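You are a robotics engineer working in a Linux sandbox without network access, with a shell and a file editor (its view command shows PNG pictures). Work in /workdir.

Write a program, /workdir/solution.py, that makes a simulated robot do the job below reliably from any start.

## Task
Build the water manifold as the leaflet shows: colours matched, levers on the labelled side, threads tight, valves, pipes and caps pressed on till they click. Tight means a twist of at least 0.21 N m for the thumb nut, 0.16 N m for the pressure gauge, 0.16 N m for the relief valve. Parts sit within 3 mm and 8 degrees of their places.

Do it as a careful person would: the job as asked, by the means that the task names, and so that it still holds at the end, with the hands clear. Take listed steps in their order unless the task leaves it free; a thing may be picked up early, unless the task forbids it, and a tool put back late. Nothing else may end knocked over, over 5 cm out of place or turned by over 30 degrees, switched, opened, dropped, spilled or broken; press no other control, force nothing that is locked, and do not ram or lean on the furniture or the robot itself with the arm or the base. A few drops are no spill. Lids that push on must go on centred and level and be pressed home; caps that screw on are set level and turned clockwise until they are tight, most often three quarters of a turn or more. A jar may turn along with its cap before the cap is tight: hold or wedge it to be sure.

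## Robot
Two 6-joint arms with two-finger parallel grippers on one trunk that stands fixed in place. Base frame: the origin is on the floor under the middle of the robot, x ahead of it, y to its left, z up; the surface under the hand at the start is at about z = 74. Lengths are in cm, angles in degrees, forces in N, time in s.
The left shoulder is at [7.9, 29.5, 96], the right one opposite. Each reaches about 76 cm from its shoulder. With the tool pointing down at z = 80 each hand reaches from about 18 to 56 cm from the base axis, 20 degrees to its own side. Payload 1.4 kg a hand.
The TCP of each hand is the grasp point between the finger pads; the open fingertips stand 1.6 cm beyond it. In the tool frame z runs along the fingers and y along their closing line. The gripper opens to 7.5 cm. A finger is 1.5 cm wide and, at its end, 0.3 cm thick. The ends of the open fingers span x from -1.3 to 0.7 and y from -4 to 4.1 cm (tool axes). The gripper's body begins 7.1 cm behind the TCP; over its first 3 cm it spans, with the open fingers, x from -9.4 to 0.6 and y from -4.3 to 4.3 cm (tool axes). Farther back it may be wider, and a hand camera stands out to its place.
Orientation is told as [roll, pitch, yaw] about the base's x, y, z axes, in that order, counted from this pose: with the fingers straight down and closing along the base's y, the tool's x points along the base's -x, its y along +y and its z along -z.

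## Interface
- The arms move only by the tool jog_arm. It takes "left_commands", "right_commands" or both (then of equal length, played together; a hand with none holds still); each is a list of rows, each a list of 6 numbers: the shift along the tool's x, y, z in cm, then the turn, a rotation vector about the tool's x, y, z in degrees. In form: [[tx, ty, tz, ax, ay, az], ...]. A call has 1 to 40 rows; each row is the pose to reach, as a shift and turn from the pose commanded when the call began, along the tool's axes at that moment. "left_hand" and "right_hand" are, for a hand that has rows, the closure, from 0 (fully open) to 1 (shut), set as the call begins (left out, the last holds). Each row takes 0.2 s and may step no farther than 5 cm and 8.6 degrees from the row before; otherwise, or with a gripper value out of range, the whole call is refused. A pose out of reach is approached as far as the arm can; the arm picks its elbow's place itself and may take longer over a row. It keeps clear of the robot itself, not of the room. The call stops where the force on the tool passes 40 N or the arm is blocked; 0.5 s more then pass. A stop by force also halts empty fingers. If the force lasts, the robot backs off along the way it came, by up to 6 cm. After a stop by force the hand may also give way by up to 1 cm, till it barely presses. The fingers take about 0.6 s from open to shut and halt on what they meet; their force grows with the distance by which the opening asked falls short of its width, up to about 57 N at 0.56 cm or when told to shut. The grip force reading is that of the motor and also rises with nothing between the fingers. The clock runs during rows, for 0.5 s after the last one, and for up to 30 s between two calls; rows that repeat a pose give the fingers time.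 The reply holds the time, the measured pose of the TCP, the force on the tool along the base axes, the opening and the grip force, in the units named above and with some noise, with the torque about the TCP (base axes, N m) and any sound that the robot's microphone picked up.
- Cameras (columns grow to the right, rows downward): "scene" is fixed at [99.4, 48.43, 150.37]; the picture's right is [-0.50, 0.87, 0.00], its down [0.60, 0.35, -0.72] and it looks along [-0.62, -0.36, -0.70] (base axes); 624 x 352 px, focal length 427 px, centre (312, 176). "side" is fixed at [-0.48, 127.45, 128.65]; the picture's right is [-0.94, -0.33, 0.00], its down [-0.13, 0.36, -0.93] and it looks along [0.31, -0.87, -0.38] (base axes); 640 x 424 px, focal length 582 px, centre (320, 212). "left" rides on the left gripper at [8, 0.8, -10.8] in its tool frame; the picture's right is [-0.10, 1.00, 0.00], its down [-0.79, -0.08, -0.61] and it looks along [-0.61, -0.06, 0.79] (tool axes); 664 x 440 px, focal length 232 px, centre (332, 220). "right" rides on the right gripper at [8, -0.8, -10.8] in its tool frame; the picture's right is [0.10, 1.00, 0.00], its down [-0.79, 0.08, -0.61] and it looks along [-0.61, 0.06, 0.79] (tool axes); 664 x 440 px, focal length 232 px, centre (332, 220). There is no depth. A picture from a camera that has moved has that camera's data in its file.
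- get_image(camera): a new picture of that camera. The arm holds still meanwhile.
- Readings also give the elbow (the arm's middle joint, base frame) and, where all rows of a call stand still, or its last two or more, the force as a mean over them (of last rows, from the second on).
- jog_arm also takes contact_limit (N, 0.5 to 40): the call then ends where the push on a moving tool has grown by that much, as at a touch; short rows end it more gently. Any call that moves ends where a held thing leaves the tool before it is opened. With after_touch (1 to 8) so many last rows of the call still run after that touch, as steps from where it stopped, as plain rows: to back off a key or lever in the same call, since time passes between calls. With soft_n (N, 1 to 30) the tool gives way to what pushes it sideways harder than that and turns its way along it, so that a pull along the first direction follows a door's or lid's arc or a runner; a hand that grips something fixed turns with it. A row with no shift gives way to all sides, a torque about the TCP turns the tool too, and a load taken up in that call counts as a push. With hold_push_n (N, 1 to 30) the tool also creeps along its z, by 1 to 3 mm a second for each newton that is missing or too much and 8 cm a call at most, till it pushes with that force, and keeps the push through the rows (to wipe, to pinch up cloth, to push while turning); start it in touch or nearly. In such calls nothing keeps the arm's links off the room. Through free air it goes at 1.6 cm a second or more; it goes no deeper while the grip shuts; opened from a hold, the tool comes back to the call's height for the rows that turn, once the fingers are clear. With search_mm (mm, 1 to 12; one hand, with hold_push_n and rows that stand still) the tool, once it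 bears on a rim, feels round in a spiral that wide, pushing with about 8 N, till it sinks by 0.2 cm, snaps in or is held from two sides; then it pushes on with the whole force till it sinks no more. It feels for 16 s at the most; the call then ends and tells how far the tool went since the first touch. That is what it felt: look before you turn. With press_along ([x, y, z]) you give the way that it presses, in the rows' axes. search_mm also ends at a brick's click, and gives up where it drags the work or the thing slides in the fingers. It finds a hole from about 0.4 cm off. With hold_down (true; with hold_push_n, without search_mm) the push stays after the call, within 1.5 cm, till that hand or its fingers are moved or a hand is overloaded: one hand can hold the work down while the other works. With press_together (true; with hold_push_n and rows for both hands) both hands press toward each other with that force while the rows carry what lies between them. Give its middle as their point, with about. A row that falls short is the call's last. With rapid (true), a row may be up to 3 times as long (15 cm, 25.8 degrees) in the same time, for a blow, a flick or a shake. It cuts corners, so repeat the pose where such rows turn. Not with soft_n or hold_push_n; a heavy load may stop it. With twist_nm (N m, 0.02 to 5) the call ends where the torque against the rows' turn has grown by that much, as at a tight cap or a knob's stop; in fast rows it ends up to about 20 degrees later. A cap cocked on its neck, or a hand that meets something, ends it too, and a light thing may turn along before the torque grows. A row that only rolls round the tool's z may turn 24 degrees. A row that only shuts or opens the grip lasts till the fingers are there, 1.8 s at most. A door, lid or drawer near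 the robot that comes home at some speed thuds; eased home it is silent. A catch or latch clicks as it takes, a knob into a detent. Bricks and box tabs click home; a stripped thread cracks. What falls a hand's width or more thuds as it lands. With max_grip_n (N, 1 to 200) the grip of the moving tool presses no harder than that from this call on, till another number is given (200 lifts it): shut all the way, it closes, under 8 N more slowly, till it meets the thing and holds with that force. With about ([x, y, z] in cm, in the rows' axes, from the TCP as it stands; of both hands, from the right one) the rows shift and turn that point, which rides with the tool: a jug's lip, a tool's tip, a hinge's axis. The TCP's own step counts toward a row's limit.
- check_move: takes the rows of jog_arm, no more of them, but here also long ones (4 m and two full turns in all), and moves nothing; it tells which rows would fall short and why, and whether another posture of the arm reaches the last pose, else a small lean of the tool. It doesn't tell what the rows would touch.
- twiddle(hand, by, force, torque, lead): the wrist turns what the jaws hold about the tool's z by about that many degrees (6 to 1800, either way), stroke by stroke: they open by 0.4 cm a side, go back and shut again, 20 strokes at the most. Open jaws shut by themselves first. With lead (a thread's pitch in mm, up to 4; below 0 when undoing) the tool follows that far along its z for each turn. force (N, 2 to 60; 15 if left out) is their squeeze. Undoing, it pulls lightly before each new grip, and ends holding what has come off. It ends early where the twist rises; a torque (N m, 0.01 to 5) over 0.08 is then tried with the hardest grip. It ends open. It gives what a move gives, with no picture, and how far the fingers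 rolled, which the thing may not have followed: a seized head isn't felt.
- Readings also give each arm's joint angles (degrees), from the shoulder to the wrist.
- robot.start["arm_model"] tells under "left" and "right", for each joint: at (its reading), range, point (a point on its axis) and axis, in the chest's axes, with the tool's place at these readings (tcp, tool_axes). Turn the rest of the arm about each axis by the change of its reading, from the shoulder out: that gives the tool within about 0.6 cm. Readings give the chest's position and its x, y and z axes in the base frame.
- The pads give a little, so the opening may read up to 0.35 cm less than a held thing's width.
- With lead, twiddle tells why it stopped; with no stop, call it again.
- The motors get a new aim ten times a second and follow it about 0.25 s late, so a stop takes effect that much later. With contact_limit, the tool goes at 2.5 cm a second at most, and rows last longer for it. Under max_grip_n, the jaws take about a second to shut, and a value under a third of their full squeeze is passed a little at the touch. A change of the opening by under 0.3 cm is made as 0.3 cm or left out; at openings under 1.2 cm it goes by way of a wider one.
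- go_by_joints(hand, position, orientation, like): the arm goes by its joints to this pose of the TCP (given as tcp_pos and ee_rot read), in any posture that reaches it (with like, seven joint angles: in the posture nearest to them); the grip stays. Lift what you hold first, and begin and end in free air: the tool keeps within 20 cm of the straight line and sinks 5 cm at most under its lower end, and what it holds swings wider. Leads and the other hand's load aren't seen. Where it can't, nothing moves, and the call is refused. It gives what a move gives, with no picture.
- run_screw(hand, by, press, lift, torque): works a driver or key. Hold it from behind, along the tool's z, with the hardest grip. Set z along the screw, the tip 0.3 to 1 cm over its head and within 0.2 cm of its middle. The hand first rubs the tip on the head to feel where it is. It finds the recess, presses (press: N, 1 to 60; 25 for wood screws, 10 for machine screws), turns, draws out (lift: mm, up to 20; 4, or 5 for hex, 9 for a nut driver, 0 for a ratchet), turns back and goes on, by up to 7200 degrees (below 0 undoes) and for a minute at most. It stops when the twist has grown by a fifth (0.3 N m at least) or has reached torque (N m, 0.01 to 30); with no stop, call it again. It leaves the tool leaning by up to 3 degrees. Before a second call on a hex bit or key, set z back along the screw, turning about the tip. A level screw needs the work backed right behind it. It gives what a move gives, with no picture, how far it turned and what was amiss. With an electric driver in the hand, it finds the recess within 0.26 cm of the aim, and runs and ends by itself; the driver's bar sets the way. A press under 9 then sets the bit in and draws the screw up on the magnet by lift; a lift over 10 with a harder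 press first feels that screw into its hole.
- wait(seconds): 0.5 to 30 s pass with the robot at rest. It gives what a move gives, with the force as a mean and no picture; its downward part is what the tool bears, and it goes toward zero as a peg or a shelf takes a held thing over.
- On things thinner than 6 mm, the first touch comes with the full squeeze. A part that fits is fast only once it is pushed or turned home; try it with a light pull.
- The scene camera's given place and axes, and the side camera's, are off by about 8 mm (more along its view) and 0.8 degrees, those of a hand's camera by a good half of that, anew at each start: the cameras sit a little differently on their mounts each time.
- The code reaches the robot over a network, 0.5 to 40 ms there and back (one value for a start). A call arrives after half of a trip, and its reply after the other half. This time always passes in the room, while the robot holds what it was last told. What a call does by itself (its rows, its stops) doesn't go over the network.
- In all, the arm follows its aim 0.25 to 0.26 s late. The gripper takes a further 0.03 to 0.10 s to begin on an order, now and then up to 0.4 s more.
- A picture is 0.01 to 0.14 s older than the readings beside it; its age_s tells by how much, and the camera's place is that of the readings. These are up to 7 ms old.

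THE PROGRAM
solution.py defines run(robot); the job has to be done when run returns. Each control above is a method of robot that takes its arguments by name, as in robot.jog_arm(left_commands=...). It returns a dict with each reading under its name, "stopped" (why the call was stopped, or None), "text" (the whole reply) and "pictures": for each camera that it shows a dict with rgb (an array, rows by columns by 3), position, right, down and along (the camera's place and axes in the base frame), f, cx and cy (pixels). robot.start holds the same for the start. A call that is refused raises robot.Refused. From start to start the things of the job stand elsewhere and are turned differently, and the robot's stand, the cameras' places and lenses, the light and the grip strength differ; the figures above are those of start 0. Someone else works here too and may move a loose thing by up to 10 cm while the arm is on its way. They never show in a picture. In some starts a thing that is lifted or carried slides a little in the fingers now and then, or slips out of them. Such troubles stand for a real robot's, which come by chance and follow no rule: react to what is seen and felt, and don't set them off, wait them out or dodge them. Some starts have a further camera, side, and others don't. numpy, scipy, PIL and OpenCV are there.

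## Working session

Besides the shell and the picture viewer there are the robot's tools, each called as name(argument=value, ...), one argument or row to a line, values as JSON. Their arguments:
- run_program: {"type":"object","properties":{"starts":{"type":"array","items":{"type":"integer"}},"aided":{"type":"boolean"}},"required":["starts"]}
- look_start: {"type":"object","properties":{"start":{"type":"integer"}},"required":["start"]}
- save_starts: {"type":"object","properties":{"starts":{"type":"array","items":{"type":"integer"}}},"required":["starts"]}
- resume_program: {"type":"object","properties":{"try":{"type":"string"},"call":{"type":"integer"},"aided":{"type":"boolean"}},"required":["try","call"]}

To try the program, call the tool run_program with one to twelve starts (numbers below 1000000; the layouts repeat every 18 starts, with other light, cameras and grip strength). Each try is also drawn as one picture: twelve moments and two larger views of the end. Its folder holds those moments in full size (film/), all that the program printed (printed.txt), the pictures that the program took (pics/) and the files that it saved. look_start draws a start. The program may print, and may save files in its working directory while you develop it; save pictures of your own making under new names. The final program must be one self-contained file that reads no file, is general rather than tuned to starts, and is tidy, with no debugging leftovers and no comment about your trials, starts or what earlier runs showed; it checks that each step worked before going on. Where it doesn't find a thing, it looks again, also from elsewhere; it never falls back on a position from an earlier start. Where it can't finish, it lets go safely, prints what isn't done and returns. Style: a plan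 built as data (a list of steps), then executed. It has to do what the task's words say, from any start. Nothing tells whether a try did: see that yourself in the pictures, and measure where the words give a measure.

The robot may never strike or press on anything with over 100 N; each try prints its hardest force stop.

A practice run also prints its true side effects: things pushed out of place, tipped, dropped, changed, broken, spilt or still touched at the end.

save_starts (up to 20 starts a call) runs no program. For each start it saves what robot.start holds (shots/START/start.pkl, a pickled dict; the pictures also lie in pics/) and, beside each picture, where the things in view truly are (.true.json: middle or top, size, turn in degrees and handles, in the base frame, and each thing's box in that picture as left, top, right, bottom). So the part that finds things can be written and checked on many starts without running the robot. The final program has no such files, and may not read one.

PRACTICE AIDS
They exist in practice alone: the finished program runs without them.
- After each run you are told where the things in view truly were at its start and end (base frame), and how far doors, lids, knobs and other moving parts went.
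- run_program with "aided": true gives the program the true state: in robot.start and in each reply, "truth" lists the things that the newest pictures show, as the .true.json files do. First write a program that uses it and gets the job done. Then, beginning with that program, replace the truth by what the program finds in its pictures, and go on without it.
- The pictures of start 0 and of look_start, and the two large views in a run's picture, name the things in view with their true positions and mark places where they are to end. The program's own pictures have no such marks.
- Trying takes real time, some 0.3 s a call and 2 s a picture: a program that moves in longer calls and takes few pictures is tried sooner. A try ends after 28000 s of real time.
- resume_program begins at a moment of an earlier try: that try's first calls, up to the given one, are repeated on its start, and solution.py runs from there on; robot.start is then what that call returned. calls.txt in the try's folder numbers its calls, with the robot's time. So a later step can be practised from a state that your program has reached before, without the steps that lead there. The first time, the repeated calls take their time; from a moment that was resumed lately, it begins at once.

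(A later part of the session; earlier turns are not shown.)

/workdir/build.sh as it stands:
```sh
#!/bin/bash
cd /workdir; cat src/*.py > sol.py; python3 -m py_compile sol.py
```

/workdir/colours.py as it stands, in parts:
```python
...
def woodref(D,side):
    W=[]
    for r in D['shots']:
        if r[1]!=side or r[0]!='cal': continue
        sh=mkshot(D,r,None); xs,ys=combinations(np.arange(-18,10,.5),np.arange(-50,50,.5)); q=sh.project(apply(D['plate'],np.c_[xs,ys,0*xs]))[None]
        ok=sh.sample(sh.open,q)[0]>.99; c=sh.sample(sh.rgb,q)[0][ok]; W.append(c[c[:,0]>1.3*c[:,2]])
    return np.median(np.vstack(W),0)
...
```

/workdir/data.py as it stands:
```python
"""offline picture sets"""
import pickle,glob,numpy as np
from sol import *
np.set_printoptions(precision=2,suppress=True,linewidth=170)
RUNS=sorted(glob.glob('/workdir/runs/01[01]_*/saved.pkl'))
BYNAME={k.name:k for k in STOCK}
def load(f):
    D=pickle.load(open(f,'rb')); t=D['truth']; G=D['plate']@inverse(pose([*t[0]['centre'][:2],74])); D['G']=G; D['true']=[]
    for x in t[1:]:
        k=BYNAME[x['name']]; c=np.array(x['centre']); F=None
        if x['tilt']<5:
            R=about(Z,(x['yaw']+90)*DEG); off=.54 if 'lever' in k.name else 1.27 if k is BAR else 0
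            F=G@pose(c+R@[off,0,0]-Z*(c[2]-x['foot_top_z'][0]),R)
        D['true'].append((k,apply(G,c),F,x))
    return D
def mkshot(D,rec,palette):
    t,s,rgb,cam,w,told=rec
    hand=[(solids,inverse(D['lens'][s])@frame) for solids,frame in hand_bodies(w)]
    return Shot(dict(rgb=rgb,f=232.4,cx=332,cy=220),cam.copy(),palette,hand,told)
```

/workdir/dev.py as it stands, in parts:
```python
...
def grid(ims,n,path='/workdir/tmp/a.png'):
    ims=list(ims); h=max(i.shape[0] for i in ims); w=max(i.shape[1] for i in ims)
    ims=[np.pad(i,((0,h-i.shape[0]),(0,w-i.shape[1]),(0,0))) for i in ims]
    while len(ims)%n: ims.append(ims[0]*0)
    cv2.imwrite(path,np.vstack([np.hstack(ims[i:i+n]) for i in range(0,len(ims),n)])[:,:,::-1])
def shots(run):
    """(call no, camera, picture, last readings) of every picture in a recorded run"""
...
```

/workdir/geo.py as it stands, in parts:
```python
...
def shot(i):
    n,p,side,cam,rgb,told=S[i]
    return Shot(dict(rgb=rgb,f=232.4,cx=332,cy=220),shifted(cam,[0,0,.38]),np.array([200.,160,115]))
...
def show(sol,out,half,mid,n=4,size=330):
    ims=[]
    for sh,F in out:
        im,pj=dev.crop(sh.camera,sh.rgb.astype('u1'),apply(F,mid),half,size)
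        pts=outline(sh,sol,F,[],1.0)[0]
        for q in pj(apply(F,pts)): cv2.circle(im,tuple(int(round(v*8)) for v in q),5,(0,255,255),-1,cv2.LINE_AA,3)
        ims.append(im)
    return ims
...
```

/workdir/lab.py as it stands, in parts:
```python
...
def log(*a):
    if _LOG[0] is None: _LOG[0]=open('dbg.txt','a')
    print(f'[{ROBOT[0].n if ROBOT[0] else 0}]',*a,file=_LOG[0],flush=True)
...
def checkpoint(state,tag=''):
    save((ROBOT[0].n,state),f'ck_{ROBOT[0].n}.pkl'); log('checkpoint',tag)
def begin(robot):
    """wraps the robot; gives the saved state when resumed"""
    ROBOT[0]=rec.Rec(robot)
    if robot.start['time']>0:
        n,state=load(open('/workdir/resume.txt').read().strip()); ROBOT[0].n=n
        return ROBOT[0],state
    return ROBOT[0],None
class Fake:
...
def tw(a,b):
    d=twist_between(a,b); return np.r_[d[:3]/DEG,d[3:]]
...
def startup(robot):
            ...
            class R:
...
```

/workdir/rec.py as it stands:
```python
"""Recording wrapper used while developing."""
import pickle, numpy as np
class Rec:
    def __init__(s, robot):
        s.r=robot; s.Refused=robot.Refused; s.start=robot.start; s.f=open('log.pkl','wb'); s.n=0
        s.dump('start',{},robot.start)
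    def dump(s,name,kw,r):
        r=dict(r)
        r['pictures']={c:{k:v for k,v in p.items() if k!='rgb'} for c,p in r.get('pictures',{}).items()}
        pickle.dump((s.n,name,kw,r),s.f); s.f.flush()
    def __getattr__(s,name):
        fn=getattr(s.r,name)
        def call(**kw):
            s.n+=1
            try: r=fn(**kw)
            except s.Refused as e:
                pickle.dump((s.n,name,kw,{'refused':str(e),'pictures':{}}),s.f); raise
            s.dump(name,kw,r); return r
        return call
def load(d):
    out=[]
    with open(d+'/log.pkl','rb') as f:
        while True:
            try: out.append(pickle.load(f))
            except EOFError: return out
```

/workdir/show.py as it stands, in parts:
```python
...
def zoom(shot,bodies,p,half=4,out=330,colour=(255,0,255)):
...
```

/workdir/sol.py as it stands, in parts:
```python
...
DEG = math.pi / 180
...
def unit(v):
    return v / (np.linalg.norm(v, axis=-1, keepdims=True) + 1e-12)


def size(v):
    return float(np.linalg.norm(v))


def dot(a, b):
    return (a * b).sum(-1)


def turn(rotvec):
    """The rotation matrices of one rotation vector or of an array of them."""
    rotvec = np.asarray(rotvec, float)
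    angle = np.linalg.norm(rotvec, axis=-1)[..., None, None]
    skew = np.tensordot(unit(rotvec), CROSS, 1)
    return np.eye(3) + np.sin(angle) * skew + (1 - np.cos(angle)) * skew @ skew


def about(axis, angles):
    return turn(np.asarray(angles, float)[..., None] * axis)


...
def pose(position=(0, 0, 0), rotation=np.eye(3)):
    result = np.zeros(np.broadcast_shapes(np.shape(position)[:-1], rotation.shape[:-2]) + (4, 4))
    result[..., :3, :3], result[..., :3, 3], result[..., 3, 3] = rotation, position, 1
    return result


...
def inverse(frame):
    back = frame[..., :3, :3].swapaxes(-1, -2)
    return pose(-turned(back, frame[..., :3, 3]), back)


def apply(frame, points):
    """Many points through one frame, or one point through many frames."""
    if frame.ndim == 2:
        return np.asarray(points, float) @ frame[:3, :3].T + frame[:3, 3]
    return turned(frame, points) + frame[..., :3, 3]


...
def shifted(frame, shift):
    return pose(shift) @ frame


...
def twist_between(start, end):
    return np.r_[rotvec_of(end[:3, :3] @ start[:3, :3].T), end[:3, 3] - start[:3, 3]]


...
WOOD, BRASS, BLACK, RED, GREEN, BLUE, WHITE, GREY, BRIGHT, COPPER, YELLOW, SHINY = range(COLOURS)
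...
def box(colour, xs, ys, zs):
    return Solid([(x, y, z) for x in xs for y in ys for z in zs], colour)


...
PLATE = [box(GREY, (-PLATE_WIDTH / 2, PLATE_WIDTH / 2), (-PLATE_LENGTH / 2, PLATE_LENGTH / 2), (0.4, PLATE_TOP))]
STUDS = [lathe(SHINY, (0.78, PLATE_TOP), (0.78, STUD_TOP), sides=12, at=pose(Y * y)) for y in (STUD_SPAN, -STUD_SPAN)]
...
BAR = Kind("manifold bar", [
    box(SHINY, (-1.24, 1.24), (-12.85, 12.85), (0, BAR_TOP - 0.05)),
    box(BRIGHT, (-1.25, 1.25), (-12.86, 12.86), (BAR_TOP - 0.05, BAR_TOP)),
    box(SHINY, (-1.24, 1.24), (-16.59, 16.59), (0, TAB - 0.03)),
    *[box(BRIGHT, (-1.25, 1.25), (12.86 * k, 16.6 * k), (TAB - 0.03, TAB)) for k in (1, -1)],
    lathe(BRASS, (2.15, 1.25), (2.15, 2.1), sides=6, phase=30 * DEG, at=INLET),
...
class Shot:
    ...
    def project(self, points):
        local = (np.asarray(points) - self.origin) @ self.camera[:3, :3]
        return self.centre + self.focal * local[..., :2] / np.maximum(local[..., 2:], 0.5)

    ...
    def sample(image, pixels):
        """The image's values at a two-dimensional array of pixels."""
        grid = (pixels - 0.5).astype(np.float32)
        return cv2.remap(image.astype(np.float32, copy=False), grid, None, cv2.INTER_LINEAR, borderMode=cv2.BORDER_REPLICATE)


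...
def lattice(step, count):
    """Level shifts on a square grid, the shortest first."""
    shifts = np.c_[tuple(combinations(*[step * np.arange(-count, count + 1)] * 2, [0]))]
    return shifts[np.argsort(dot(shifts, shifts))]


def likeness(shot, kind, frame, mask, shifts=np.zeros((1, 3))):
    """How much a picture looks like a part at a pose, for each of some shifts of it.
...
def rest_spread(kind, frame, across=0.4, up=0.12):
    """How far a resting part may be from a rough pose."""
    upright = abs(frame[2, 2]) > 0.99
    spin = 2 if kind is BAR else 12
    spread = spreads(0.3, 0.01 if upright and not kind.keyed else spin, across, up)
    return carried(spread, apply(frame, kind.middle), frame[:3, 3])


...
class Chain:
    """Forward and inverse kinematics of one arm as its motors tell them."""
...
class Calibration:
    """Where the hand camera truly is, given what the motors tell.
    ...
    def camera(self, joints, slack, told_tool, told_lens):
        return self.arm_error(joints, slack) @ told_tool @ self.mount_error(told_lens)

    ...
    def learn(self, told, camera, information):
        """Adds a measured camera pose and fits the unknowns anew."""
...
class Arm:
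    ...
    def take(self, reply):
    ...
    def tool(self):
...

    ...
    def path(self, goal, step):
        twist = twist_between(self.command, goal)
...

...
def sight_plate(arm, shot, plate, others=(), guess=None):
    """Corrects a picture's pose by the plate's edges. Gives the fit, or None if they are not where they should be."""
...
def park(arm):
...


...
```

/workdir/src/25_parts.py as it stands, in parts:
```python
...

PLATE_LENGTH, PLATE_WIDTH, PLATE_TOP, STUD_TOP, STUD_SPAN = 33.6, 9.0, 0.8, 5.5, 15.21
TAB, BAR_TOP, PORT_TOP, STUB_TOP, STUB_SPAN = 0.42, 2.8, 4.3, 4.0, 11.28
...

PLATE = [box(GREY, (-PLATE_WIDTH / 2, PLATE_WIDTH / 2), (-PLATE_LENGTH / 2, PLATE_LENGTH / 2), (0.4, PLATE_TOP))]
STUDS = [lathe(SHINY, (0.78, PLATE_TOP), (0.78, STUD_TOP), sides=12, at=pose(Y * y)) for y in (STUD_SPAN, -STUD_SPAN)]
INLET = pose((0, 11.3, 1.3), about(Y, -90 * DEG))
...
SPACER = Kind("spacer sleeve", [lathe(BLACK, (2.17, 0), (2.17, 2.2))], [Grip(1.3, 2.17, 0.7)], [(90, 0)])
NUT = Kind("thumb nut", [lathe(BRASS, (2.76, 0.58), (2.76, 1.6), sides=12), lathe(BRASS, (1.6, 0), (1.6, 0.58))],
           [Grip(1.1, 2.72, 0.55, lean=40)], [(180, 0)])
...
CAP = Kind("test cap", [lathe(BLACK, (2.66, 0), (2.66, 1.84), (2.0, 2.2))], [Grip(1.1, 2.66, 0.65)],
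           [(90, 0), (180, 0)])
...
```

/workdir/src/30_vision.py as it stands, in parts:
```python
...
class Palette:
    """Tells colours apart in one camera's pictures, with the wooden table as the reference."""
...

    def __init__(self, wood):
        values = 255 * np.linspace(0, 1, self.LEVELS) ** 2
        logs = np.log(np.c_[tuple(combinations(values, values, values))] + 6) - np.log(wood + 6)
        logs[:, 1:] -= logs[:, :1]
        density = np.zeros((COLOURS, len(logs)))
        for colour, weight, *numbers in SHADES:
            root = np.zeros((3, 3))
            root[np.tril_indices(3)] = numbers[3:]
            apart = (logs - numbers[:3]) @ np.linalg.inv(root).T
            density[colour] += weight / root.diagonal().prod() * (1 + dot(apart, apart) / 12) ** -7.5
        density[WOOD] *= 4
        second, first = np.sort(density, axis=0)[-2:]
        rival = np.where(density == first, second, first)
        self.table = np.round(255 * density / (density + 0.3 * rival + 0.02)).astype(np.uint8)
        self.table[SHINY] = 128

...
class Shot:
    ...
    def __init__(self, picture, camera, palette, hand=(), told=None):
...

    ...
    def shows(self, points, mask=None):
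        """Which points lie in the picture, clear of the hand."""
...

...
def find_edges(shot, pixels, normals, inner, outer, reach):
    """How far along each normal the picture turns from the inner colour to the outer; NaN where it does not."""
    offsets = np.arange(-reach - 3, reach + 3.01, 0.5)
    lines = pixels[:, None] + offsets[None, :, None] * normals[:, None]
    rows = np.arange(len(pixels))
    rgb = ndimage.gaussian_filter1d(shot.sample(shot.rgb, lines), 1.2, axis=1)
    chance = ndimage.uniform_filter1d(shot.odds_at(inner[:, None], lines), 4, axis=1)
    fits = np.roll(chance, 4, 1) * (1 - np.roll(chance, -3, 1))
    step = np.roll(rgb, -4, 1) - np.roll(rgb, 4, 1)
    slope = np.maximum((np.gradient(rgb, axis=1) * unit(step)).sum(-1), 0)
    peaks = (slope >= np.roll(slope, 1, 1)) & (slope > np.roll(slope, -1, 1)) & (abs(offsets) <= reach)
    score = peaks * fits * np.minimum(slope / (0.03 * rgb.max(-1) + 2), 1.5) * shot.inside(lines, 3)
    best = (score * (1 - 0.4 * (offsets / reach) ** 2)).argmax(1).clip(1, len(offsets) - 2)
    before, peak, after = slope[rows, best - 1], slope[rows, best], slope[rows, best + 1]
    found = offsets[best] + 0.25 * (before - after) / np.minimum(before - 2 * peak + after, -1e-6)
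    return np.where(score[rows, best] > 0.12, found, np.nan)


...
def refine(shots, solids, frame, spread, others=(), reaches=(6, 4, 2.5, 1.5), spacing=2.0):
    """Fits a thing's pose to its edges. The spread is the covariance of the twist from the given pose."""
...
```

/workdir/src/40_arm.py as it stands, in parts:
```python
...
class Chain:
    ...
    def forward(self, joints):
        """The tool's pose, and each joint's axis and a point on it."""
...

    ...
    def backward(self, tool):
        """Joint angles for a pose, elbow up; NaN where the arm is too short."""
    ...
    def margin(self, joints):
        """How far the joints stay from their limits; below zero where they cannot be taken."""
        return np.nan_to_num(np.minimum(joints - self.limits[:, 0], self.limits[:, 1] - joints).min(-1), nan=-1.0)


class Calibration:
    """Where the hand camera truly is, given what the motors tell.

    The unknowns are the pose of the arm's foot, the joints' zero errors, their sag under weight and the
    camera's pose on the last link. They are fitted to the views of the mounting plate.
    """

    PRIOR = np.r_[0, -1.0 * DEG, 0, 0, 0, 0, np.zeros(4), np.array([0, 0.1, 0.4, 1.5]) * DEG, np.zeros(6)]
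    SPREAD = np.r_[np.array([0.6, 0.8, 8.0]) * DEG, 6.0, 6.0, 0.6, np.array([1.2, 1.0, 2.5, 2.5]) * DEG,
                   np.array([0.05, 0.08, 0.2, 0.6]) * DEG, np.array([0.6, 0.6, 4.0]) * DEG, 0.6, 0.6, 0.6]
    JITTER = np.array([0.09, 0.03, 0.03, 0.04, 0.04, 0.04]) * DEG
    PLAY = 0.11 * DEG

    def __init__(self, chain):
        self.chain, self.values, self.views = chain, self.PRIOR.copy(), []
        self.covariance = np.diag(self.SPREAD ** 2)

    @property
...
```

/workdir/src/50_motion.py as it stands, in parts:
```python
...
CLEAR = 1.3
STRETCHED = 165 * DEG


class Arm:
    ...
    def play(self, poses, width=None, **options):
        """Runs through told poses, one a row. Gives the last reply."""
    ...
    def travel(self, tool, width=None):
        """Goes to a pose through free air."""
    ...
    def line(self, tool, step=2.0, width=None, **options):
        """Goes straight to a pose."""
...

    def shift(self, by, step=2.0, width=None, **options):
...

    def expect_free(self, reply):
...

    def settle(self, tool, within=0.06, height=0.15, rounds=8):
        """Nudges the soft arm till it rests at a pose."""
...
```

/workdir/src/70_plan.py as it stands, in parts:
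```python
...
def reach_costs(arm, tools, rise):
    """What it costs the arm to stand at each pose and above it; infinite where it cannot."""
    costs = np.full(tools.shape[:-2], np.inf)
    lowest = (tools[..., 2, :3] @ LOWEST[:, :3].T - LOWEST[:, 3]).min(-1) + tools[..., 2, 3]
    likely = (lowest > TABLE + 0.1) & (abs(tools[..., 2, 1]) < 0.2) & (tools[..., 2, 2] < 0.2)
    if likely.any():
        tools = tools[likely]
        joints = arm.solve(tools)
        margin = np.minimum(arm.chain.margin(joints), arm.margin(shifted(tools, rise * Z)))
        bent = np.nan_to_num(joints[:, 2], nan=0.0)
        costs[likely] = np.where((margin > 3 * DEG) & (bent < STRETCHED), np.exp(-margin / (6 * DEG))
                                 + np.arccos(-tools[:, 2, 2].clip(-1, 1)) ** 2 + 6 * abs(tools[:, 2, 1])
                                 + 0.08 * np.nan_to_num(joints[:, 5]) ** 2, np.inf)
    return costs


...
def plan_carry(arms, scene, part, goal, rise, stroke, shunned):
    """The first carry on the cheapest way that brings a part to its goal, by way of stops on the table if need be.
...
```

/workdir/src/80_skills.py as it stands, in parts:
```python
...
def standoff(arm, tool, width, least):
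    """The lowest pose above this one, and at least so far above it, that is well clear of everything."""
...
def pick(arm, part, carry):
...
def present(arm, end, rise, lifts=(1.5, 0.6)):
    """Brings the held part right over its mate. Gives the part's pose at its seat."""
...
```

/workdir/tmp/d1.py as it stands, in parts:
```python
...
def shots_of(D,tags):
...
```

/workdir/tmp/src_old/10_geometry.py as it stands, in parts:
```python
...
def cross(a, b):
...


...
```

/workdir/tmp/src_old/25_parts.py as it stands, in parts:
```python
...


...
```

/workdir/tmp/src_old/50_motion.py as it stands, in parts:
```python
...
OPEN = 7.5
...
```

View /workdir/tmp/a.png

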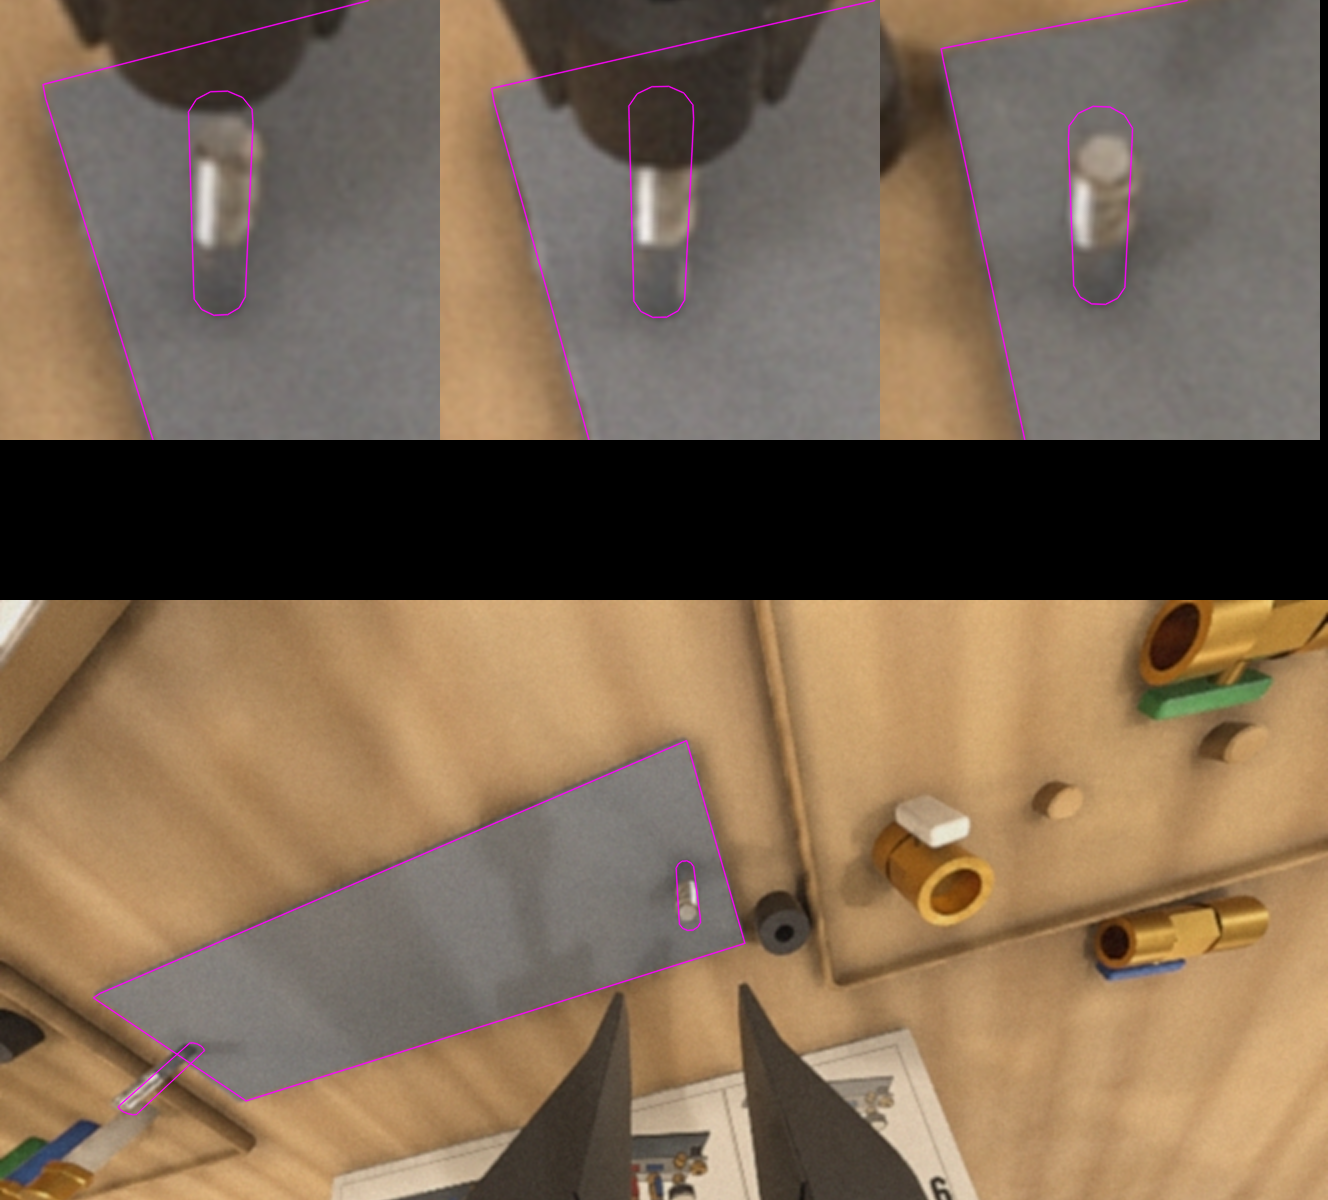

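```bash
cd /workdir
cat > tmp/a2.py <<'EOF'
from data import *
import sys,dev,show,colours
sys.path.insert(0,'tmp'); import d1
ims=[]
for f in RUNS:
    D=load(f); shots=d1.shots_of(D,('cal',))
    sh=max(shots[1:9],key=lambda s:-apply(inverse(D['plate']),s.origin)[0]); o=apply(inverse(D['plate']),sh.origin)
    p=apply(D['plate'],(-4.5,np.clip(o[1],-12,12),.6)); im=show.zoom(sh,[],p,1.6,160)
    d=np.arange(-6,6.1,1); ys=np.clip(o[1],-12,12)+np.linspace(-3,3,30)
    q=sh.project(apply(D['plate'],np.c_[0*ys-4.5,ys,0*ys+.4])); q2=sh.project(apply(D['plate'],np.c_[0*ys-4.5,ys,0*ys+.8])); t=unit(q[-1]-q[0]); nn=np.array([t[1],-t[0]]); nn*=np.sign((q-q2)[0]@nn)
    pr=sh.sample(sh.rgb,q[:,None]+d[None,:,None]*nn).mean(0); print(f[-18:-10],'side px',round(float((q-q2)[15]@nn),1)); print(pr.T.round().astype(int))
    ims.append(im)
dev.grid(ims,8)
EOF
./py tmp/a2.py
```

```text
0_start1 side px 1.4
[[82 82 81 78 72 65 61 61 63 68 73 79 84]
 [73 73 72 69 64 56 49 45 45 48 51 55 59]
 [66 66 66 63 58 49 39 33 30 31 33 35 37]]
_start26 side px 2.1
[[ 89  90  84  71  59  62  81  92  98 102 108 113 117]
 [ 96  97  90  75  59  58  72  79  84  88  92  97 101]
 [104 105  97  80  60  53  61  64  67  69  73  76  79]]
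0_start7 side px 2.5
[[ 99  99  99  99 100  95  73  53  55  86 100 104 110]
 [100 100 100 100 101  95  72  50  48  73  82  84  88]
 [ 96  96  96  96  97  92  69  45  37  56  59  59  61]]
_start21 side px 1.9
[[89 89 88 88 84 74 65 63 64 67 72 77 84]
 [87 86 85 85 81 71 60 54 52 53 56 59 64]
 [83 82 82 82 78 67 54 46 40 38 39 41 44]]
_start22 side px 1.2
[[101 101 100 100 102  99  82  70  84 101 106 109 114]
 [103 102 102 102 103 100  82  65  73  84  86  88  92]
 [ 99  99  99  99 100  98  78  56  57  63  62  62  65]]
_start23 side px 2.5
[[120 120 121 121 116 104  88  79  85 100 116 129 138]
 [123 123 123 124 118 105  87  74  74  84  96 106 113]
 [122 122 123 123 118 104  83  66  60  64  70  77  81]]
_start24 side px 1.9
[[126 126 127 111  87  79 118 137 143 148 155 162 168]
 [130 130 131 113  85  71 102 117 120 124 129 136 141]
 [132 132 132 113  81  59  82  89  89  91  96 100 104]]
_start29 side px 1.9
[[123 124 119 101  82  86 112 128 136 142 149 155 161]
 [138 139 133 112  88  85 105 118 124 129 135 141 146]
 [145 146 139 116  86  75  87  93  96  99 104 108 112]]
```

```bash
cd /workdir && python3 - <<'EOF'
p='src/30_vision.py'; s=open(p).read()
s=s.replace("""    def __init__(self, wood):
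""","""    def __init__(self, wood):
        self.wood = unit(wood)
""")
s=s.replace("""    step = np.roll(rgb, -4, 1) - np.roll(rgb, 4, 1)
""","""    step = np.roll(rgb, -4, 1) - np.roll(rgb, 4, 1)
    step[inner == GREY] = shot.palette.wood * shot.palette.wood.sum() - 1  # blind to the plate's dark, warm sides
""")
open(p,'w').write(s)
p='src/25_parts.py'; s=open(p).read()
s=s.replace("""PLATE = [box(GREY, (-PLATE_WIDTH / 2, PLATE_WIDTH / 2), (-PLATE_LENGTH / 2, PLATE_LENGTH / 2), (0.4, PLATE_TOP))]""",
"""PLATE = [box(GREY, (-PLATE_WIDTH / 2, PLATE_WIDTH / 2), (-PLATE_LENGTH / 2, PLATE_LENGTH / 2),
             (PLATE_TOP - 0.01, PLATE_TOP))]""")
open(p,'w').write(s)
EOF
./build.sh; cat > recal.py <<'EOF'
"""offline: calibrate again from recorded pictures and compare with the truth"""
from data import *
import rec,colours,sys,types
def recal(f):
    D=load(f); start=next(iter(rec.load(f[:-10])))[3]; out={}
    for s in('left','right'):
        chain=Chain(start['arm_model'][s],np.array(start['chest position'])); cal=Calibration(chain); arm=types.SimpleNamespace(calibration=cal)
        pal=Palette(colours.woodref(D,s)); shots=[(r[0],mkshot(D,r,pal)) for r in D['shots'] if r[1]==s]; res=[]
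        for tag,sh in shots:
            if tag=='cal':
                old=sh.camera; sh.camera=cal.camera(*sh.told)
                fit=sight_plate(arm,sh,D['plate'],guess=sh.camera@inverse(old)@D['plate'])
                if fit: cal.learn(sh.told,sh.camera,fit.information); res.append(fit.share)
        chi=[(lambda m:m@w@m)(twist_between(cal.camera(*v),seen)) for v,seen,_,w in cal.views]
        for tag,sh in shots: sh.camera=cal.camera(*sh.told)
        out[s]=(cal,shots,np.mean(res),np.mean(chi))
    return D,out
def errors(D,shots):
    E=[]
    for k,c,F,x in D['true']:
        if F is None or k not in(CAP,SPACER,NUT): continue
        rows=[]
        for tag,sh in shots:
            if tag!='cal' and sh.shows(c+np.r_[np.eye(3),-np.eye(3)]*1.5).all() and size(c-sh.origin)<33:
                sft=lattice(.25,5); G=shifted(F,sft[(likeness(sh,k,F,sh.open,sft)[0]-.1*dot(sft,sft)).argmax()])
                fit=refine([sh],k.solids,G,rest_spread(k,F,up=.001),(),(3,1.5))
                if fit.share>.7: E.append((fit.frame[:3,3]-F[:3,3])[:2])
    return np.array(E)
if __name__=='__main__':
    A=[]
    for f in RUNS:
        D,out=recal(f)
        for s,(cal,shots,share,chi) in out.items():
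            E=errors(D,shots); A.append(E)
            print(f[-18:-10],s[0],'foot',cal.values[:3]/DEG,'share %.2f chi %.1f'%(share,chi),'n',len(E),'mean',E.mean(0),'rms',np.sqrt((E**2).mean(0)))
    print(np.sqrt((np.vstack(A)**2).mean(0)))
EOF
time ./py recal.py
```

```text
0_start1 l foot [-0.13 -1.46  5.08] share 0.82 chi 9.6 n 19 mean [-0.14 -0.12] rms [0.19 0.17]
0_start1 r foot [-0.58 -1.64  6.08] share 0.92 chi 10.4 n 10 mean [0.23 0.09] rms [0.27 0.21]
_start26 l foot [ 0.57 -1.9  -0.99] share 0.91 chi 7.3 n 18 mean [0.28 0.15] rms [0.36 0.27]
_start26 r foot [-0.58 -0.54 -0.59] share 0.92 chi 5.5 n 14 mean [0.17 0.14] rms [0.18 0.17]
0_start7 l foot [ 0.31 -1.31 -0.44] share 0.87 chi 10.5 n 18 mean [0.11 0.05] rms [0.17 0.15]
0_start7 r foot [-0.05 -1.21 -0.59] share 0.87 chi 4.3 n 13 mean [-0.17  0.01] rms [0.21 0.12]
_start21 l foot [ 0.36 -1.7  -1.51] share 0.82 chi 5.6 n 21 mean [0.13 0.23] rms [0.18 0.31]
_start21 r foot [-0.28 -1.18 -1.77] share 0.85 chi 10.2 n 17 mean [-0.02 -0.22] rms [0.1  0.22]
_start22 l foot [ 0.23 -0.88  6.87] share 0.84 chi 10.7 n 19 mean [-0.17  0.12] rms [0.22 0.17]
_start22 r foot [-0.78 -1.25  7.24] share 0.85 chi 17.8 n 13 mean [ 0.2  -0.19] rms [0.31 0.22]
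_start23 l foot [ 0.69 -1.78  0.49] share 0.95 chi 10.0 n 12 mean [0.07 0.13] rms [0.18 0.28]
_start23 r foot [-0.7  -1.55  0.61] share 0.87 chi 14.4 n 14 mean [0.12 0.04] rms [0.21 0.18]
_start24 l foot [ 0.67 -0.77 -1.47] share 0.92 chi 6.1 n 17 mean [0.14 0.3 ] rms [0.34 0.44]
_start24 r foot [-0.51 -1.26 -1.61] share 0.90 chi 15.0 n 14 mean [-0.13 -0.16] rms [0.23 0.19]
_start29 l foot [ 0.44 -0.81  2.14] share 0.97 chi 2.7 n 12 mean [-0.06  0.25] rms [0.12 0.33]
_start29 r foot [ 0.01 -1.01  2.53] share 0.88 chi 4.8 n 13 mean [ 0.03 -0.09] rms [0.16 0.17]
[0.23 0.24]
real	0m12.718s
user	0m11.852s
sys	0m0.730s
```

```bash
cd /workdir && cat > tmp/a3.py <<'EOF'
from recal import *
import sol,recal as R,show,dev
def test(label):
    A=[];C=[];Fo=[]
    for f in RUNS:
        D,out=R.recal(f)
        for s,(cal,shots,share,chi) in out.items(): A.append(errors(D,shots)); C.append(chi); Fo.append(cal.values[:2]/DEG*[1 if s=='left' else -1,1])
    print(label,np.sqrt((np.vstack(A)**2).mean(0)),'chi',round(np.mean(C),1),np.mean(Fo,0),np.std(Fo,0),flush=True)
if __name__=='__main__':
  for w,l in((9,33.6),(8.95,33.55),(9.05,33.65),(8.9,33.5),(9,33.5),(9,33.7)):
    sol.PLATE[:]=[box(GREY,(-w/2,w/2),(-l/2,l/2),(.79,.8))]; test((w,l))
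  ims=[]
  sol.PLATE[:]=[box(GREY,(-4.5,4.5),(-16.8,16.8),(.79,.8))]
  for f in RUNS:
    D,out=R.recal(f); ss=[sh for s in out for t,sh in out[s][1] if t=='cal']
    V=sorted([(size(p-sh.origin),i,k) for i,sh in enumerate(ss) for k,p in enumerate(apply(D['plate'],[(0,15.21,4.5),(0,-15.21,4.5)])) if sh.shows(p[None])[0]])
    for _,i,k in V[:6:2]: ims.append(show.zoom(ss[i],[(STUDS,D['plate'])],apply(D['plate'],(0,15.21*(1-2*k),4.5)),1.8,165))
  dev.grid(ims,8)
EOF
./py tmp/a3.py
```

```text
(9, 33.6) [0.23 0.24] chi 9.0 [ 0.41 -1.27] [0.26 0.38]
(8.95, 33.55) [0.19 0.2 ] chi 7.1 [ 0.29 -1.12] [0.22 0.34]
(9.05, 33.65) [0.26 0.27] chi 12.2 [ 0.51 -1.41] [0.25 0.42]
(8.9, 33.5) [0.16 0.16] chi 6.1 [ 0.15 -0.99] [0.21 0.33]
(9, 33.5) [0.24 0.23] chi 11.2 [ 0.45 -1.44] [0.25 0.44]
(9, 33.7) [0.22 0.25] chi 8.3 [ 0.37 -1.08] [0.25 0.35]
```

View /workdir/tmp/a.png

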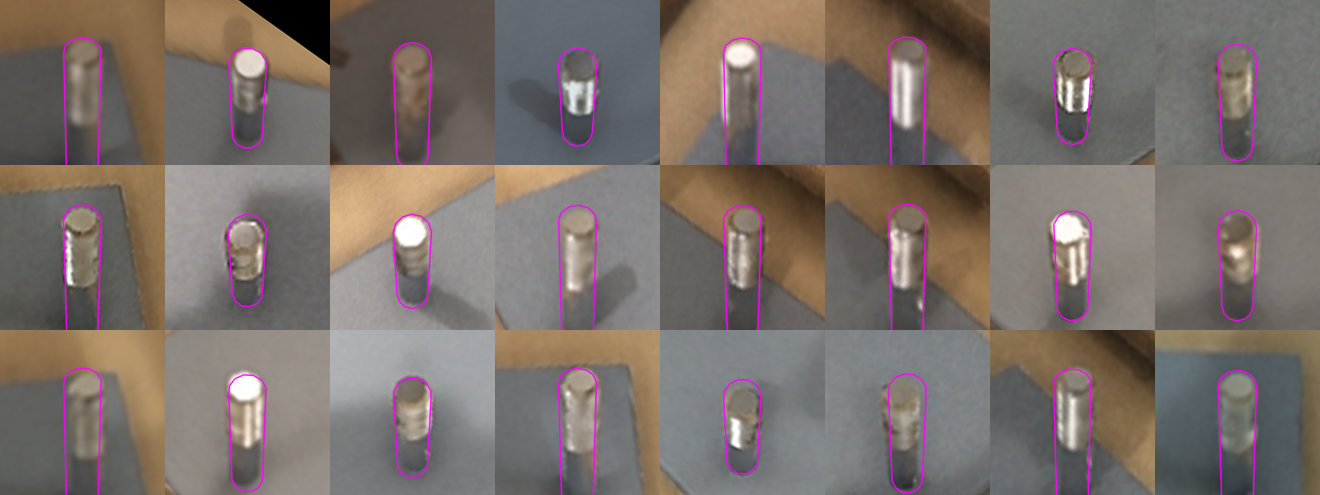

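```bash
cd /workdir && cat > tmp/a4.py <<'EOF'
import sys; sys.path.insert(0,'tmp')
from a3 import *
for w,l in((8.9,33.6),(8.85,33.55),(8.85,33.45),(8.8,33.5),(8.8,33.4),(8.75,33.4)):
    sol.PLATE[:]=[box(GREY,(-w/2,w/2),(-l/2,l/2),(.79,.8))]; test((w,l))
w,l=8.85,33.5
for z in (.7,.75,.8):
    sol.PLATE[:]=[box(GREY,(-w/2,w/2),(-l/2,l/2),(z-.01,z))]; test((w,l,z))
for d in (.1,.2):
    sol.PLATE[:]=[box(GREY,(-w/2,w/2),(-l/2,l/2),(.8-d,.8))]; test((w,l,'thick',d))
EOF
./py tmp/a4.py
```

```text
(8.9, 33.6) [0.15 0.16] chi 6.1 [ 0.09 -0.81] [0.19 0.32]
(8.85, 33.55) [0.14 0.14] chi 6.4 [-0.07 -0.7 ] [0.17 0.32]
(8.85, 33.45) [0.14 0.13] chi 6.0 [ 0.02 -0.86] [0.2  0.33]
(8.8, 33.5) [0.15 0.13] chi 8.1 [-0.23 -0.57] [0.21 0.32]
(8.8, 33.4) [0.14 0.13] chi 6.9 [-0.15 -0.76] [0.21 0.31]
(8.75, 33.4) [0.16 0.15] chi 10.1 [-0.35 -0.57] [0.24 0.29]
(8.85, 33.5, 0.7) [0.14 0.13] chi 5.8 [-0.02 -0.77] [0.19 0.33]
(8.85, 33.5, 0.75) [0.14 0.13] chi 6.1 [ 0.01 -0.75] [0.19 0.33]
(8.85, 33.5, 0.8) [0.13 0.14] chi 6.1 [-0.02 -0.78] [0.19 0.32]
(8.85, 33.5, 'thick', 0.1) [0.14 0.13] chi 5.3 [ 0.   -0.89] [0.19 0.32]
(8.85, 33.5, 'thick', 0.2) [0.14 0.15] chi 5.5 [ 0.02 -1.01] [0.19 0.3 ]
```

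```bash
cd /workdir && python3 - <<'EOF'
p='src/25_parts.py'; s=open(p).read()
s=s.replace("(PLATE_TOP - 0.01, PLATE_TOP))]","(PLATE_TOP - 0.1, PLATE_TOP))]").replace("= 33.6, 9.0, 0.8, 5.5, 15.21","= 33.5, 8.86, 0.8, 5.5, 15.21")
open(p,'w').write(s)
EOF
./build.sh; cat > tmp/a5.py <<'EOF'
import sys; sys.path.insert(0,'tmp')
from a3 import *
U=np.r_[[1/DEG]*3,1,1,1,[1/DEG]*11,1,1,1]
def vals():
    V=[];S=[]
    for f in RUNS:
        D,out=R.recal(f)
        for s,(cal,shots,share,chi) in out.items(): V.append(cal.values*U); S.append(np.sqrt(np.diag(cal.covariance))*U)
    print('mean',np.mean(V,0)); print('std ',np.std(V,0)); print('post',np.mean(S,0)); print('pri ',Calibration.SPREAD*U)
vals(); test('old')
Calibration.PRIOR[1]=-.85*DEG; Calibration.SPREAD[:2]=np.array([.25,.35])*DEG; test('new')
Calibration.SPREAD[:2]=np.array([.15,.2])*DEG; test('new2'); vals()
EOF
./py tmp/a5.py
```

```text
mean [ 0.03 -0.92  1.35  0.28 -0.3  -0.05  0.02 -0.29  0.07  0.05  0.05  0.07  0.47  1.01  0.03  0.09  0.12 -0.01 -0.03 -0.07]
std  [0.19 0.32 3.04 1.99 2.13 0.24 0.44 0.45 1.78 1.24 0.01 0.03 0.14 0.3  0.34 0.3  2.35 0.34 0.59 0.38]
post [0.21 0.27 0.15 0.12 0.1  0.25 0.58 0.45 0.31 0.11 0.02 0.07 0.13 0.28 0.09 0.09 0.15 0.05 0.05 0.13]
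pri  [0.6  0.8  8.   6.   6.   0.6  1.2  1.   2.5  2.5  0.05 0.08 0.2  0.6  0.6  0.6  4.   0.6  0.6  0.6 ]
old [0.14 0.14] chi 5.3 [ 0.04 -0.92] [0.19 0.32]
new [0.13 0.14] chi 5.2 [ 0.04 -0.92] [0.13 0.25]
new2 [0.13 0.16] chi 5.2 [ 0.03 -0.9 ] [0.1  0.17]
mean [ 0.03 -0.9   1.35  0.27 -0.31 -0.03  0.01 -0.32  0.05  0.06  0.05  0.07  0.48  1.02  0.04  0.08  0.13 -0.01 -0.02 -0.05]
std  [0.1  0.17 3.03 1.98 2.14 0.22 0.42 0.49 1.78 1.23 0.01 0.03 0.15 0.28 0.33 0.31 2.34 0.33 0.58 0.38]
post [0.11 0.15 0.15 0.12 0.1  0.25 0.51 0.44 0.31 0.1  0.02 0.07 0.13 0.24 0.09 0.08 0.15 0.05 0.05 0.13]
pri  [0.15 0.2  8.   6.   6.   0.6  1.2  1.   2.5  2.5  0.05 0.08 0.2  0.6  0.6  0.6  4.   0.6  0.6  0.6 ]
```

```bash
cd /workdir && python3 - <<'EOF'
p='src/40_arm.py'; s=open(p).read()
s=s.replace("PRIOR = np.r_[0, -1.0 * DEG, 0, 0, 0, 0, np.zeros(4), np.array([0, 0.1, 0.4, 1.5]) * DEG, np.zeros(6)]","PRIOR = np.r_[0, -0.9 * DEG, 0, 0, 0, 0, np.zeros(4), np.array([0.05, 0.08, 0.45, 1.0]) * DEG, np.zeros(6)]")
s=s.replace("np.array([0.6, 0.8, 8.0]) * DEG, 6.0, 6.0, 0.6, np.array([1.2, 1.0, 2.5, 2.5]) * DEG,\n                   np.array([0.05, 0.08, 0.2, 0.6])","np.array([0.3, 0.4, 8.0]) * DEG, 6.0, 6.0, 0.5, np.array([0.9, 0.9, 2.5, 2.5]) * DEG,\n                   np.array([0.04, 0.08, 0.2, 0.4])")
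open(p,'w').write(s)
EOF
./build.sh; cat > tmp/k1.py <<'EOF'
from lab import *
n,(scene,arms)=load('runs/012_start0/ck_125.pkl'); arm=arms[0]; R=[]
for n,name,kw,r in rec.load('runs/013_start0')[1:]:
    if name=='jog_arm':
        row=np.array(kw['left_commands'][-1]); arm.command=arm.command@pose(row[:3],turn(row[3:]*DEG))
    if 'left_tcp_pos' not in r: continue
    arm.take(r); tool,axes,points=arm.chain.forward(arm.joints); F=np.array(r.get('left_mean force',r['left_ft_force'])); M=np.array(r['left_moment'])
    tau=axes@M+np.cross(axes,tool[:3,3]-points)@F/100; dq=(arm.chain.backward(arm.command)-arm.joints)
    R.append((n,dq,tau))
    if 150<n<164 or name=='wait': print(n,name,dq/DEG,tau)
dq=np.array([r[1] for r in R]); tau=np.array([r[2] for r in R])
for j in range(6):
    A=np.c_[dq[:,j],np.ones(len(dq))]; c=np.linalg.lstsq(A,tau[:,j],rcond=None)[0]; print(j,c,'res',np.std(tau[:,j]-A@c).round(3),'dq rms',(dq[:,j].std()/DEG).round(2))
EOF
./py tmp/k1.py
```

```text
127 wait [-0.22 -0.35  0.96 -0.8  -0.02  0.09] [ 0.13  0.34  1.    0.79 -0.06  0.04]
131 wait [-0.08 -0.41  1.19 -0.93 -0.09 -0.26] [ 0.14 -0.17 -0.32 -0.2  -0.07  0.01]
140 wait [-0.03 -0.62 -0.22  0.17  0.1   0.06] [ 0.05  0.52  0.26 -0.05 -0.06 -0.  ]
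143 wait [ 0.22  0.71  0.19 -0.63 -0.06  0.43] [-0.06 -0.43 -0.26  0.02  0.06 -0.03]
149 wait [ 0.04  0.32 -0.15 -0.34 -0.03 -0.11] [-0.02  0.48  0.94  0.66 -0.03 -0.02]
151 jog_arm [ 0.11  0.24 -0.15 -0.1   0.02  0.  ] [-0.23 -0.29 -1.52 -1.33  0.07 -0.04]
152 jog_arm [ 0.02  0.05 -0.02 -0.08  0.07  0.04] [ 0.07  0.26  0.35  0.18 -0.03 -0.  ]
153 jog_arm [-0.01 -0.11  0.04  0.04  0.11  0.07] [ 0.11 -0.77 -0.97 -0.49 -0.06  0.02]
154 jog_arm [ 0.06 -0.18 -0.13  0.2   0.17  0.09] [-0.1  -0.3  -1.08 -0.93  0.02  0.02]
155 jog_arm [-0.02  0.41 -0.13 -0.08  0.15  0.1 ] [-0.2  -0.5  -0.55 -0.23  0.02 -0.01]
156 jog_arm [ 0.07  0.91  0.53 -1.05  0.24  0.1 ] [-0.07 -2.08 -1.51 -0.27  0.01 -0.  ]
157 jog_arm [-0.01  1.52  1.28 -2.4   0.24  0.11] [-0.29 -3.19 -2.43 -0.49  0.14 -0.03]
158 jog_arm [-0.03  2.23  1.84 -3.67  0.14  0.09] [-0.05 -4.6  -3.24 -0.43  0.08  0.  ]
159 jog_arm [-0.01  3.13  2.13 -4.78  0.14  0.11] [ 0.27 -5.97 -4.07 -0.41 -0.08  0.03]
160 jog_arm [ 0.12  4.05  2.3  -5.75  0.23  0.15] [-0.08 -6.61 -3.97  0.1   0.01  0.06]
161 jog_arm [ 0.09  4.99  2.45 -6.75  0.22  0.12] [ 0.05 -7.95 -4.76  0.12 -0.01  0.03]
162 jog_arm [ 0.05  0.25 -0.34 -0.93  0.01  0.07] [-0.06 -2.11 -1.43 -0.16  0.01  0.05]
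163 jog_arm [-0.01 -0.43 -0.48  0.39  0.09  0.12] [ 0.18  0.5   0.36  0.07 -0.02  0.01]
165 wait [ 0.13 -0.44  0.66 -0.6   0.14  0.11] [-0.03 -0.24 -0.79 -0.47 -0.    0.04]
170 wait [ 0.15  0.07  0.62 -0.42  0.11  0.19] [-0.09 -0.36 -0.39 -0.14  0.02 -0.02]
181 wait [-0.06 -0.91  0.26  0.05 -0.02 -0.05] [ 0.06  0.65  0.46  0.08 -0.03  0.03]
0 [-26.67   0.02] res 0.194 dq rms 0.11
1 [-89.49  -0.08] res 0.696 dq rms 1.11
2 [-81.27   0.25] res 1.04 dq rms 0.69
3 [2.38 0.09] res 0.57 dq rms 1.46
4 [ 5.96 -0.01] res 0.084 dq rms 0.15
5 [-5.24  0.01] res 0.035 dq rms 0.16
```

```bash
cd /workdir && python3 - <<'EOF'
p='src/40_arm.py'; s=open(p).read()
s=s.replace('''        """How far the joints stay from their limits; below zero where they cannot be taken."""
        return np.nan_to_num(np.minimum(joints - self.limits[:, 0], self.limits[:, 1] - joints).min(-1), nan=-1.0)
''','''        """How far the joints stay from their limits, with 3 degrees for each cm of reach that is left."""
        upper, lower = self.points[2] - self.points[1], self.points[3] - self.points[2]
        span = upper + about(self.axes[1], joints[..., 2] - self.rest[2]) @ lower
        spare = (size(upper) + size(lower) - np.linalg.norm(span, axis=-1)) * 3 * DEG
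        limits = np.minimum(joints - self.limits[:, 0], self.limits[:, 1] - joints).min(-1)
        return np.nan_to_num(np.minimum(limits, spare), nan=-1.0)
''')
open(p,'w').write(s)
p='src/50_motion.py'; s=open(p).read()
s=s.replace("STRETCHED = 165 * DEG\n","")
open(p,'w').write(s)
p='src/70_plan.py'; s=open(p).read()
s=s.replace("        bent = np.nan_to_num(joints[:, 2], nan=0.0)\n","").replace("np.where((margin > 3 * DEG) & (bent < STRETCHED), np.exp(-margin / (6 * DEG))","np.where(margin > 3.5 * DEG, 2 * np.exp(-margin / (5 * DEG))")
open(p,'w').write(s)
p='src/80_skills.py'; s=open(p).read()
s+='''def spiral(pitch, count):
    """Level offsets along a spiral, about a pitch apart."""
    angles = np.sqrt(4 * math.pi * np.arange(count))
    return np.c_[np.cos(angles), np.sin(angles), 0 * angles] * (pitch * angles / (2 * math.pi))[:, None]


def feel_in(arm, seat, rise, pitch=0.08, count=45, sunk=0.35):
    """Slides the held part round on its mate, pressing lightly, till it sinks in. Gives whether it did."""
    offsets = np.vstack([np.zeros((2, 3)), spiral(pitch, count)])
    for k, offset in enumerate(offsets):
        miss = twist_between(arm.tool @ arm.hold, shifted(seat, offset))
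        if k and -miss[5] < rise - sunk:
            return True
        lag = arm.told[2, 3] - arm.command[2, 3]
        aim = shifted(arm.command, [*np.clip(miss[3:5], -0.25, 0.25), max(lag - 0.75, -0.45)])
        r = arm.play([shifted(aim, 0.5 * Z), aim] if k > 2 else [aim])
        log("  feel", offset[:2], twist_between(seat, arm.tool @ arm.hold)[3:], tw(arm.told, arm.command)[3:], arm.force, truth(r, arm))
    return False


def lower(arm, seat, push=1.0):
    """Lets the held part down to its seat, or as far as it goes under a light push. Gives how high above it ends."""
    for _ in range(14):
        before = (arm.tool @ arm.hold)[2, 3] - seat[2, 3]
        lag = arm.told[:3, 3] - arm.command[:3, 3]
        arm.shift([*lag[:2] / 2, lag[2] - min(before + 0.5, push)], 0.5)
        height = (arm.tool @ arm.hold)[2, 3] - seat[2, 3]
        log("  lower", tw(seat, arm.tool @ arm.hold), tw(arm.told, arm.command)[3:], arm.force)
        if before - height < 0.06:
            break
    return height


def let_go(arm, width, rise):
    """Takes the push off, opens the fingers and lifts them clear."""
    arm.play([arm.told] * 2)
    arm.play([arm.command] * 2, width)
    arm.held = None
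    log("  open", arm.width, arm.force)
    arm.expect_free(arm.shift(Z * rise, 1.0))


'''
open(p,'w').write(s)
EOF
cat >> lab.py <<'EOF'
PLATE0=[None]
def truth(r,arm,kind=None):
    """true places of things of the held kind that are near the tool, from the plate's middle"""
    kind=kind or (arm.held and arm.held.kind)
    T=r.get('truth') or []
    for t in T:
        if 'plate' in t['name']: PLATE0[0]=np.array([*t['centre'][:2],74])
    if not kind or PLATE0[0] is None: return ''
    return [(np.round([*(np.array(t['centre'])-PLATE0[0])[:2],t['foot_top_z'][0]-74],1).tolist(),t['tilt'],t['yaw']) for t in T if t['name']==kind.name and size(np.array(t['centre'])-arm.told[:3,3])<9]
sol.truth=truth
def fetch(scene,arms,kind,y,z,rise,stroke=0):
    goal=scene.plate@pose((0,y,z)); p=min([p for p in scene.parts if p.kind is kind and not p.fitted],key=lambda p:size(p.centre-goal[:3,3]))
    for hop in range(4):
        c=plan_carry(arms,scene,p,goal,rise+1,stroke,[]); log(kind.name,c.arm.side,c.final,c.grasp.lean/DEG)
        for a in arms:
            if a is not c.arm and abs(a.told[1,3])<40: park(a)
        pick(c.arm,p,c)
        if c.final: return p,c
        arm=c.arm; arm.travel(standoff(arm,c.end@inverse(arm.hold),arm.width,2)); t=shifted(c.end,.6*Z)@inverse(arm.hold); arm.line(t); arm.settle(t,.2,.2)
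        lower(arm,c.end); p.frame=c.end; let_go(arm,min(c.grasp.span+1.6,OPEN),4)
EOF
cat > solution.py <<'EOF'
import sys; sys.path.insert(0,'/workdir')
from lab import *
def run(robot):
    robot,state=begin(robot)
    try:
        scene,arms=(state or startup(robot))[:2]; checkpoint((scene,arms))
        for kind,y,z,rise in ((SPACER,15.21,.8,4.7),(SPACER,-15.21,.8,4.7),(BAR,0,3,2.5)):
            p,c=fetch(scene,arms,kind,y,z,rise); arm=c.arm
            seat=present(arm,c.end,rise); checkpoint((scene,arms,c,seat))
            ok=feel_in(arm,seat,rise); log('in',ok)
            if not ok: return
            lower(arm,seat); p.frame,p.fitted=c.end,True
            let_go(arm,min(c.grasp.span+1.2,OPEN),6); checkpoint((scene,arms))
    except Exception: log(traceback.format_exc())
EOF
./build.sh
```

```text
(no output)
```

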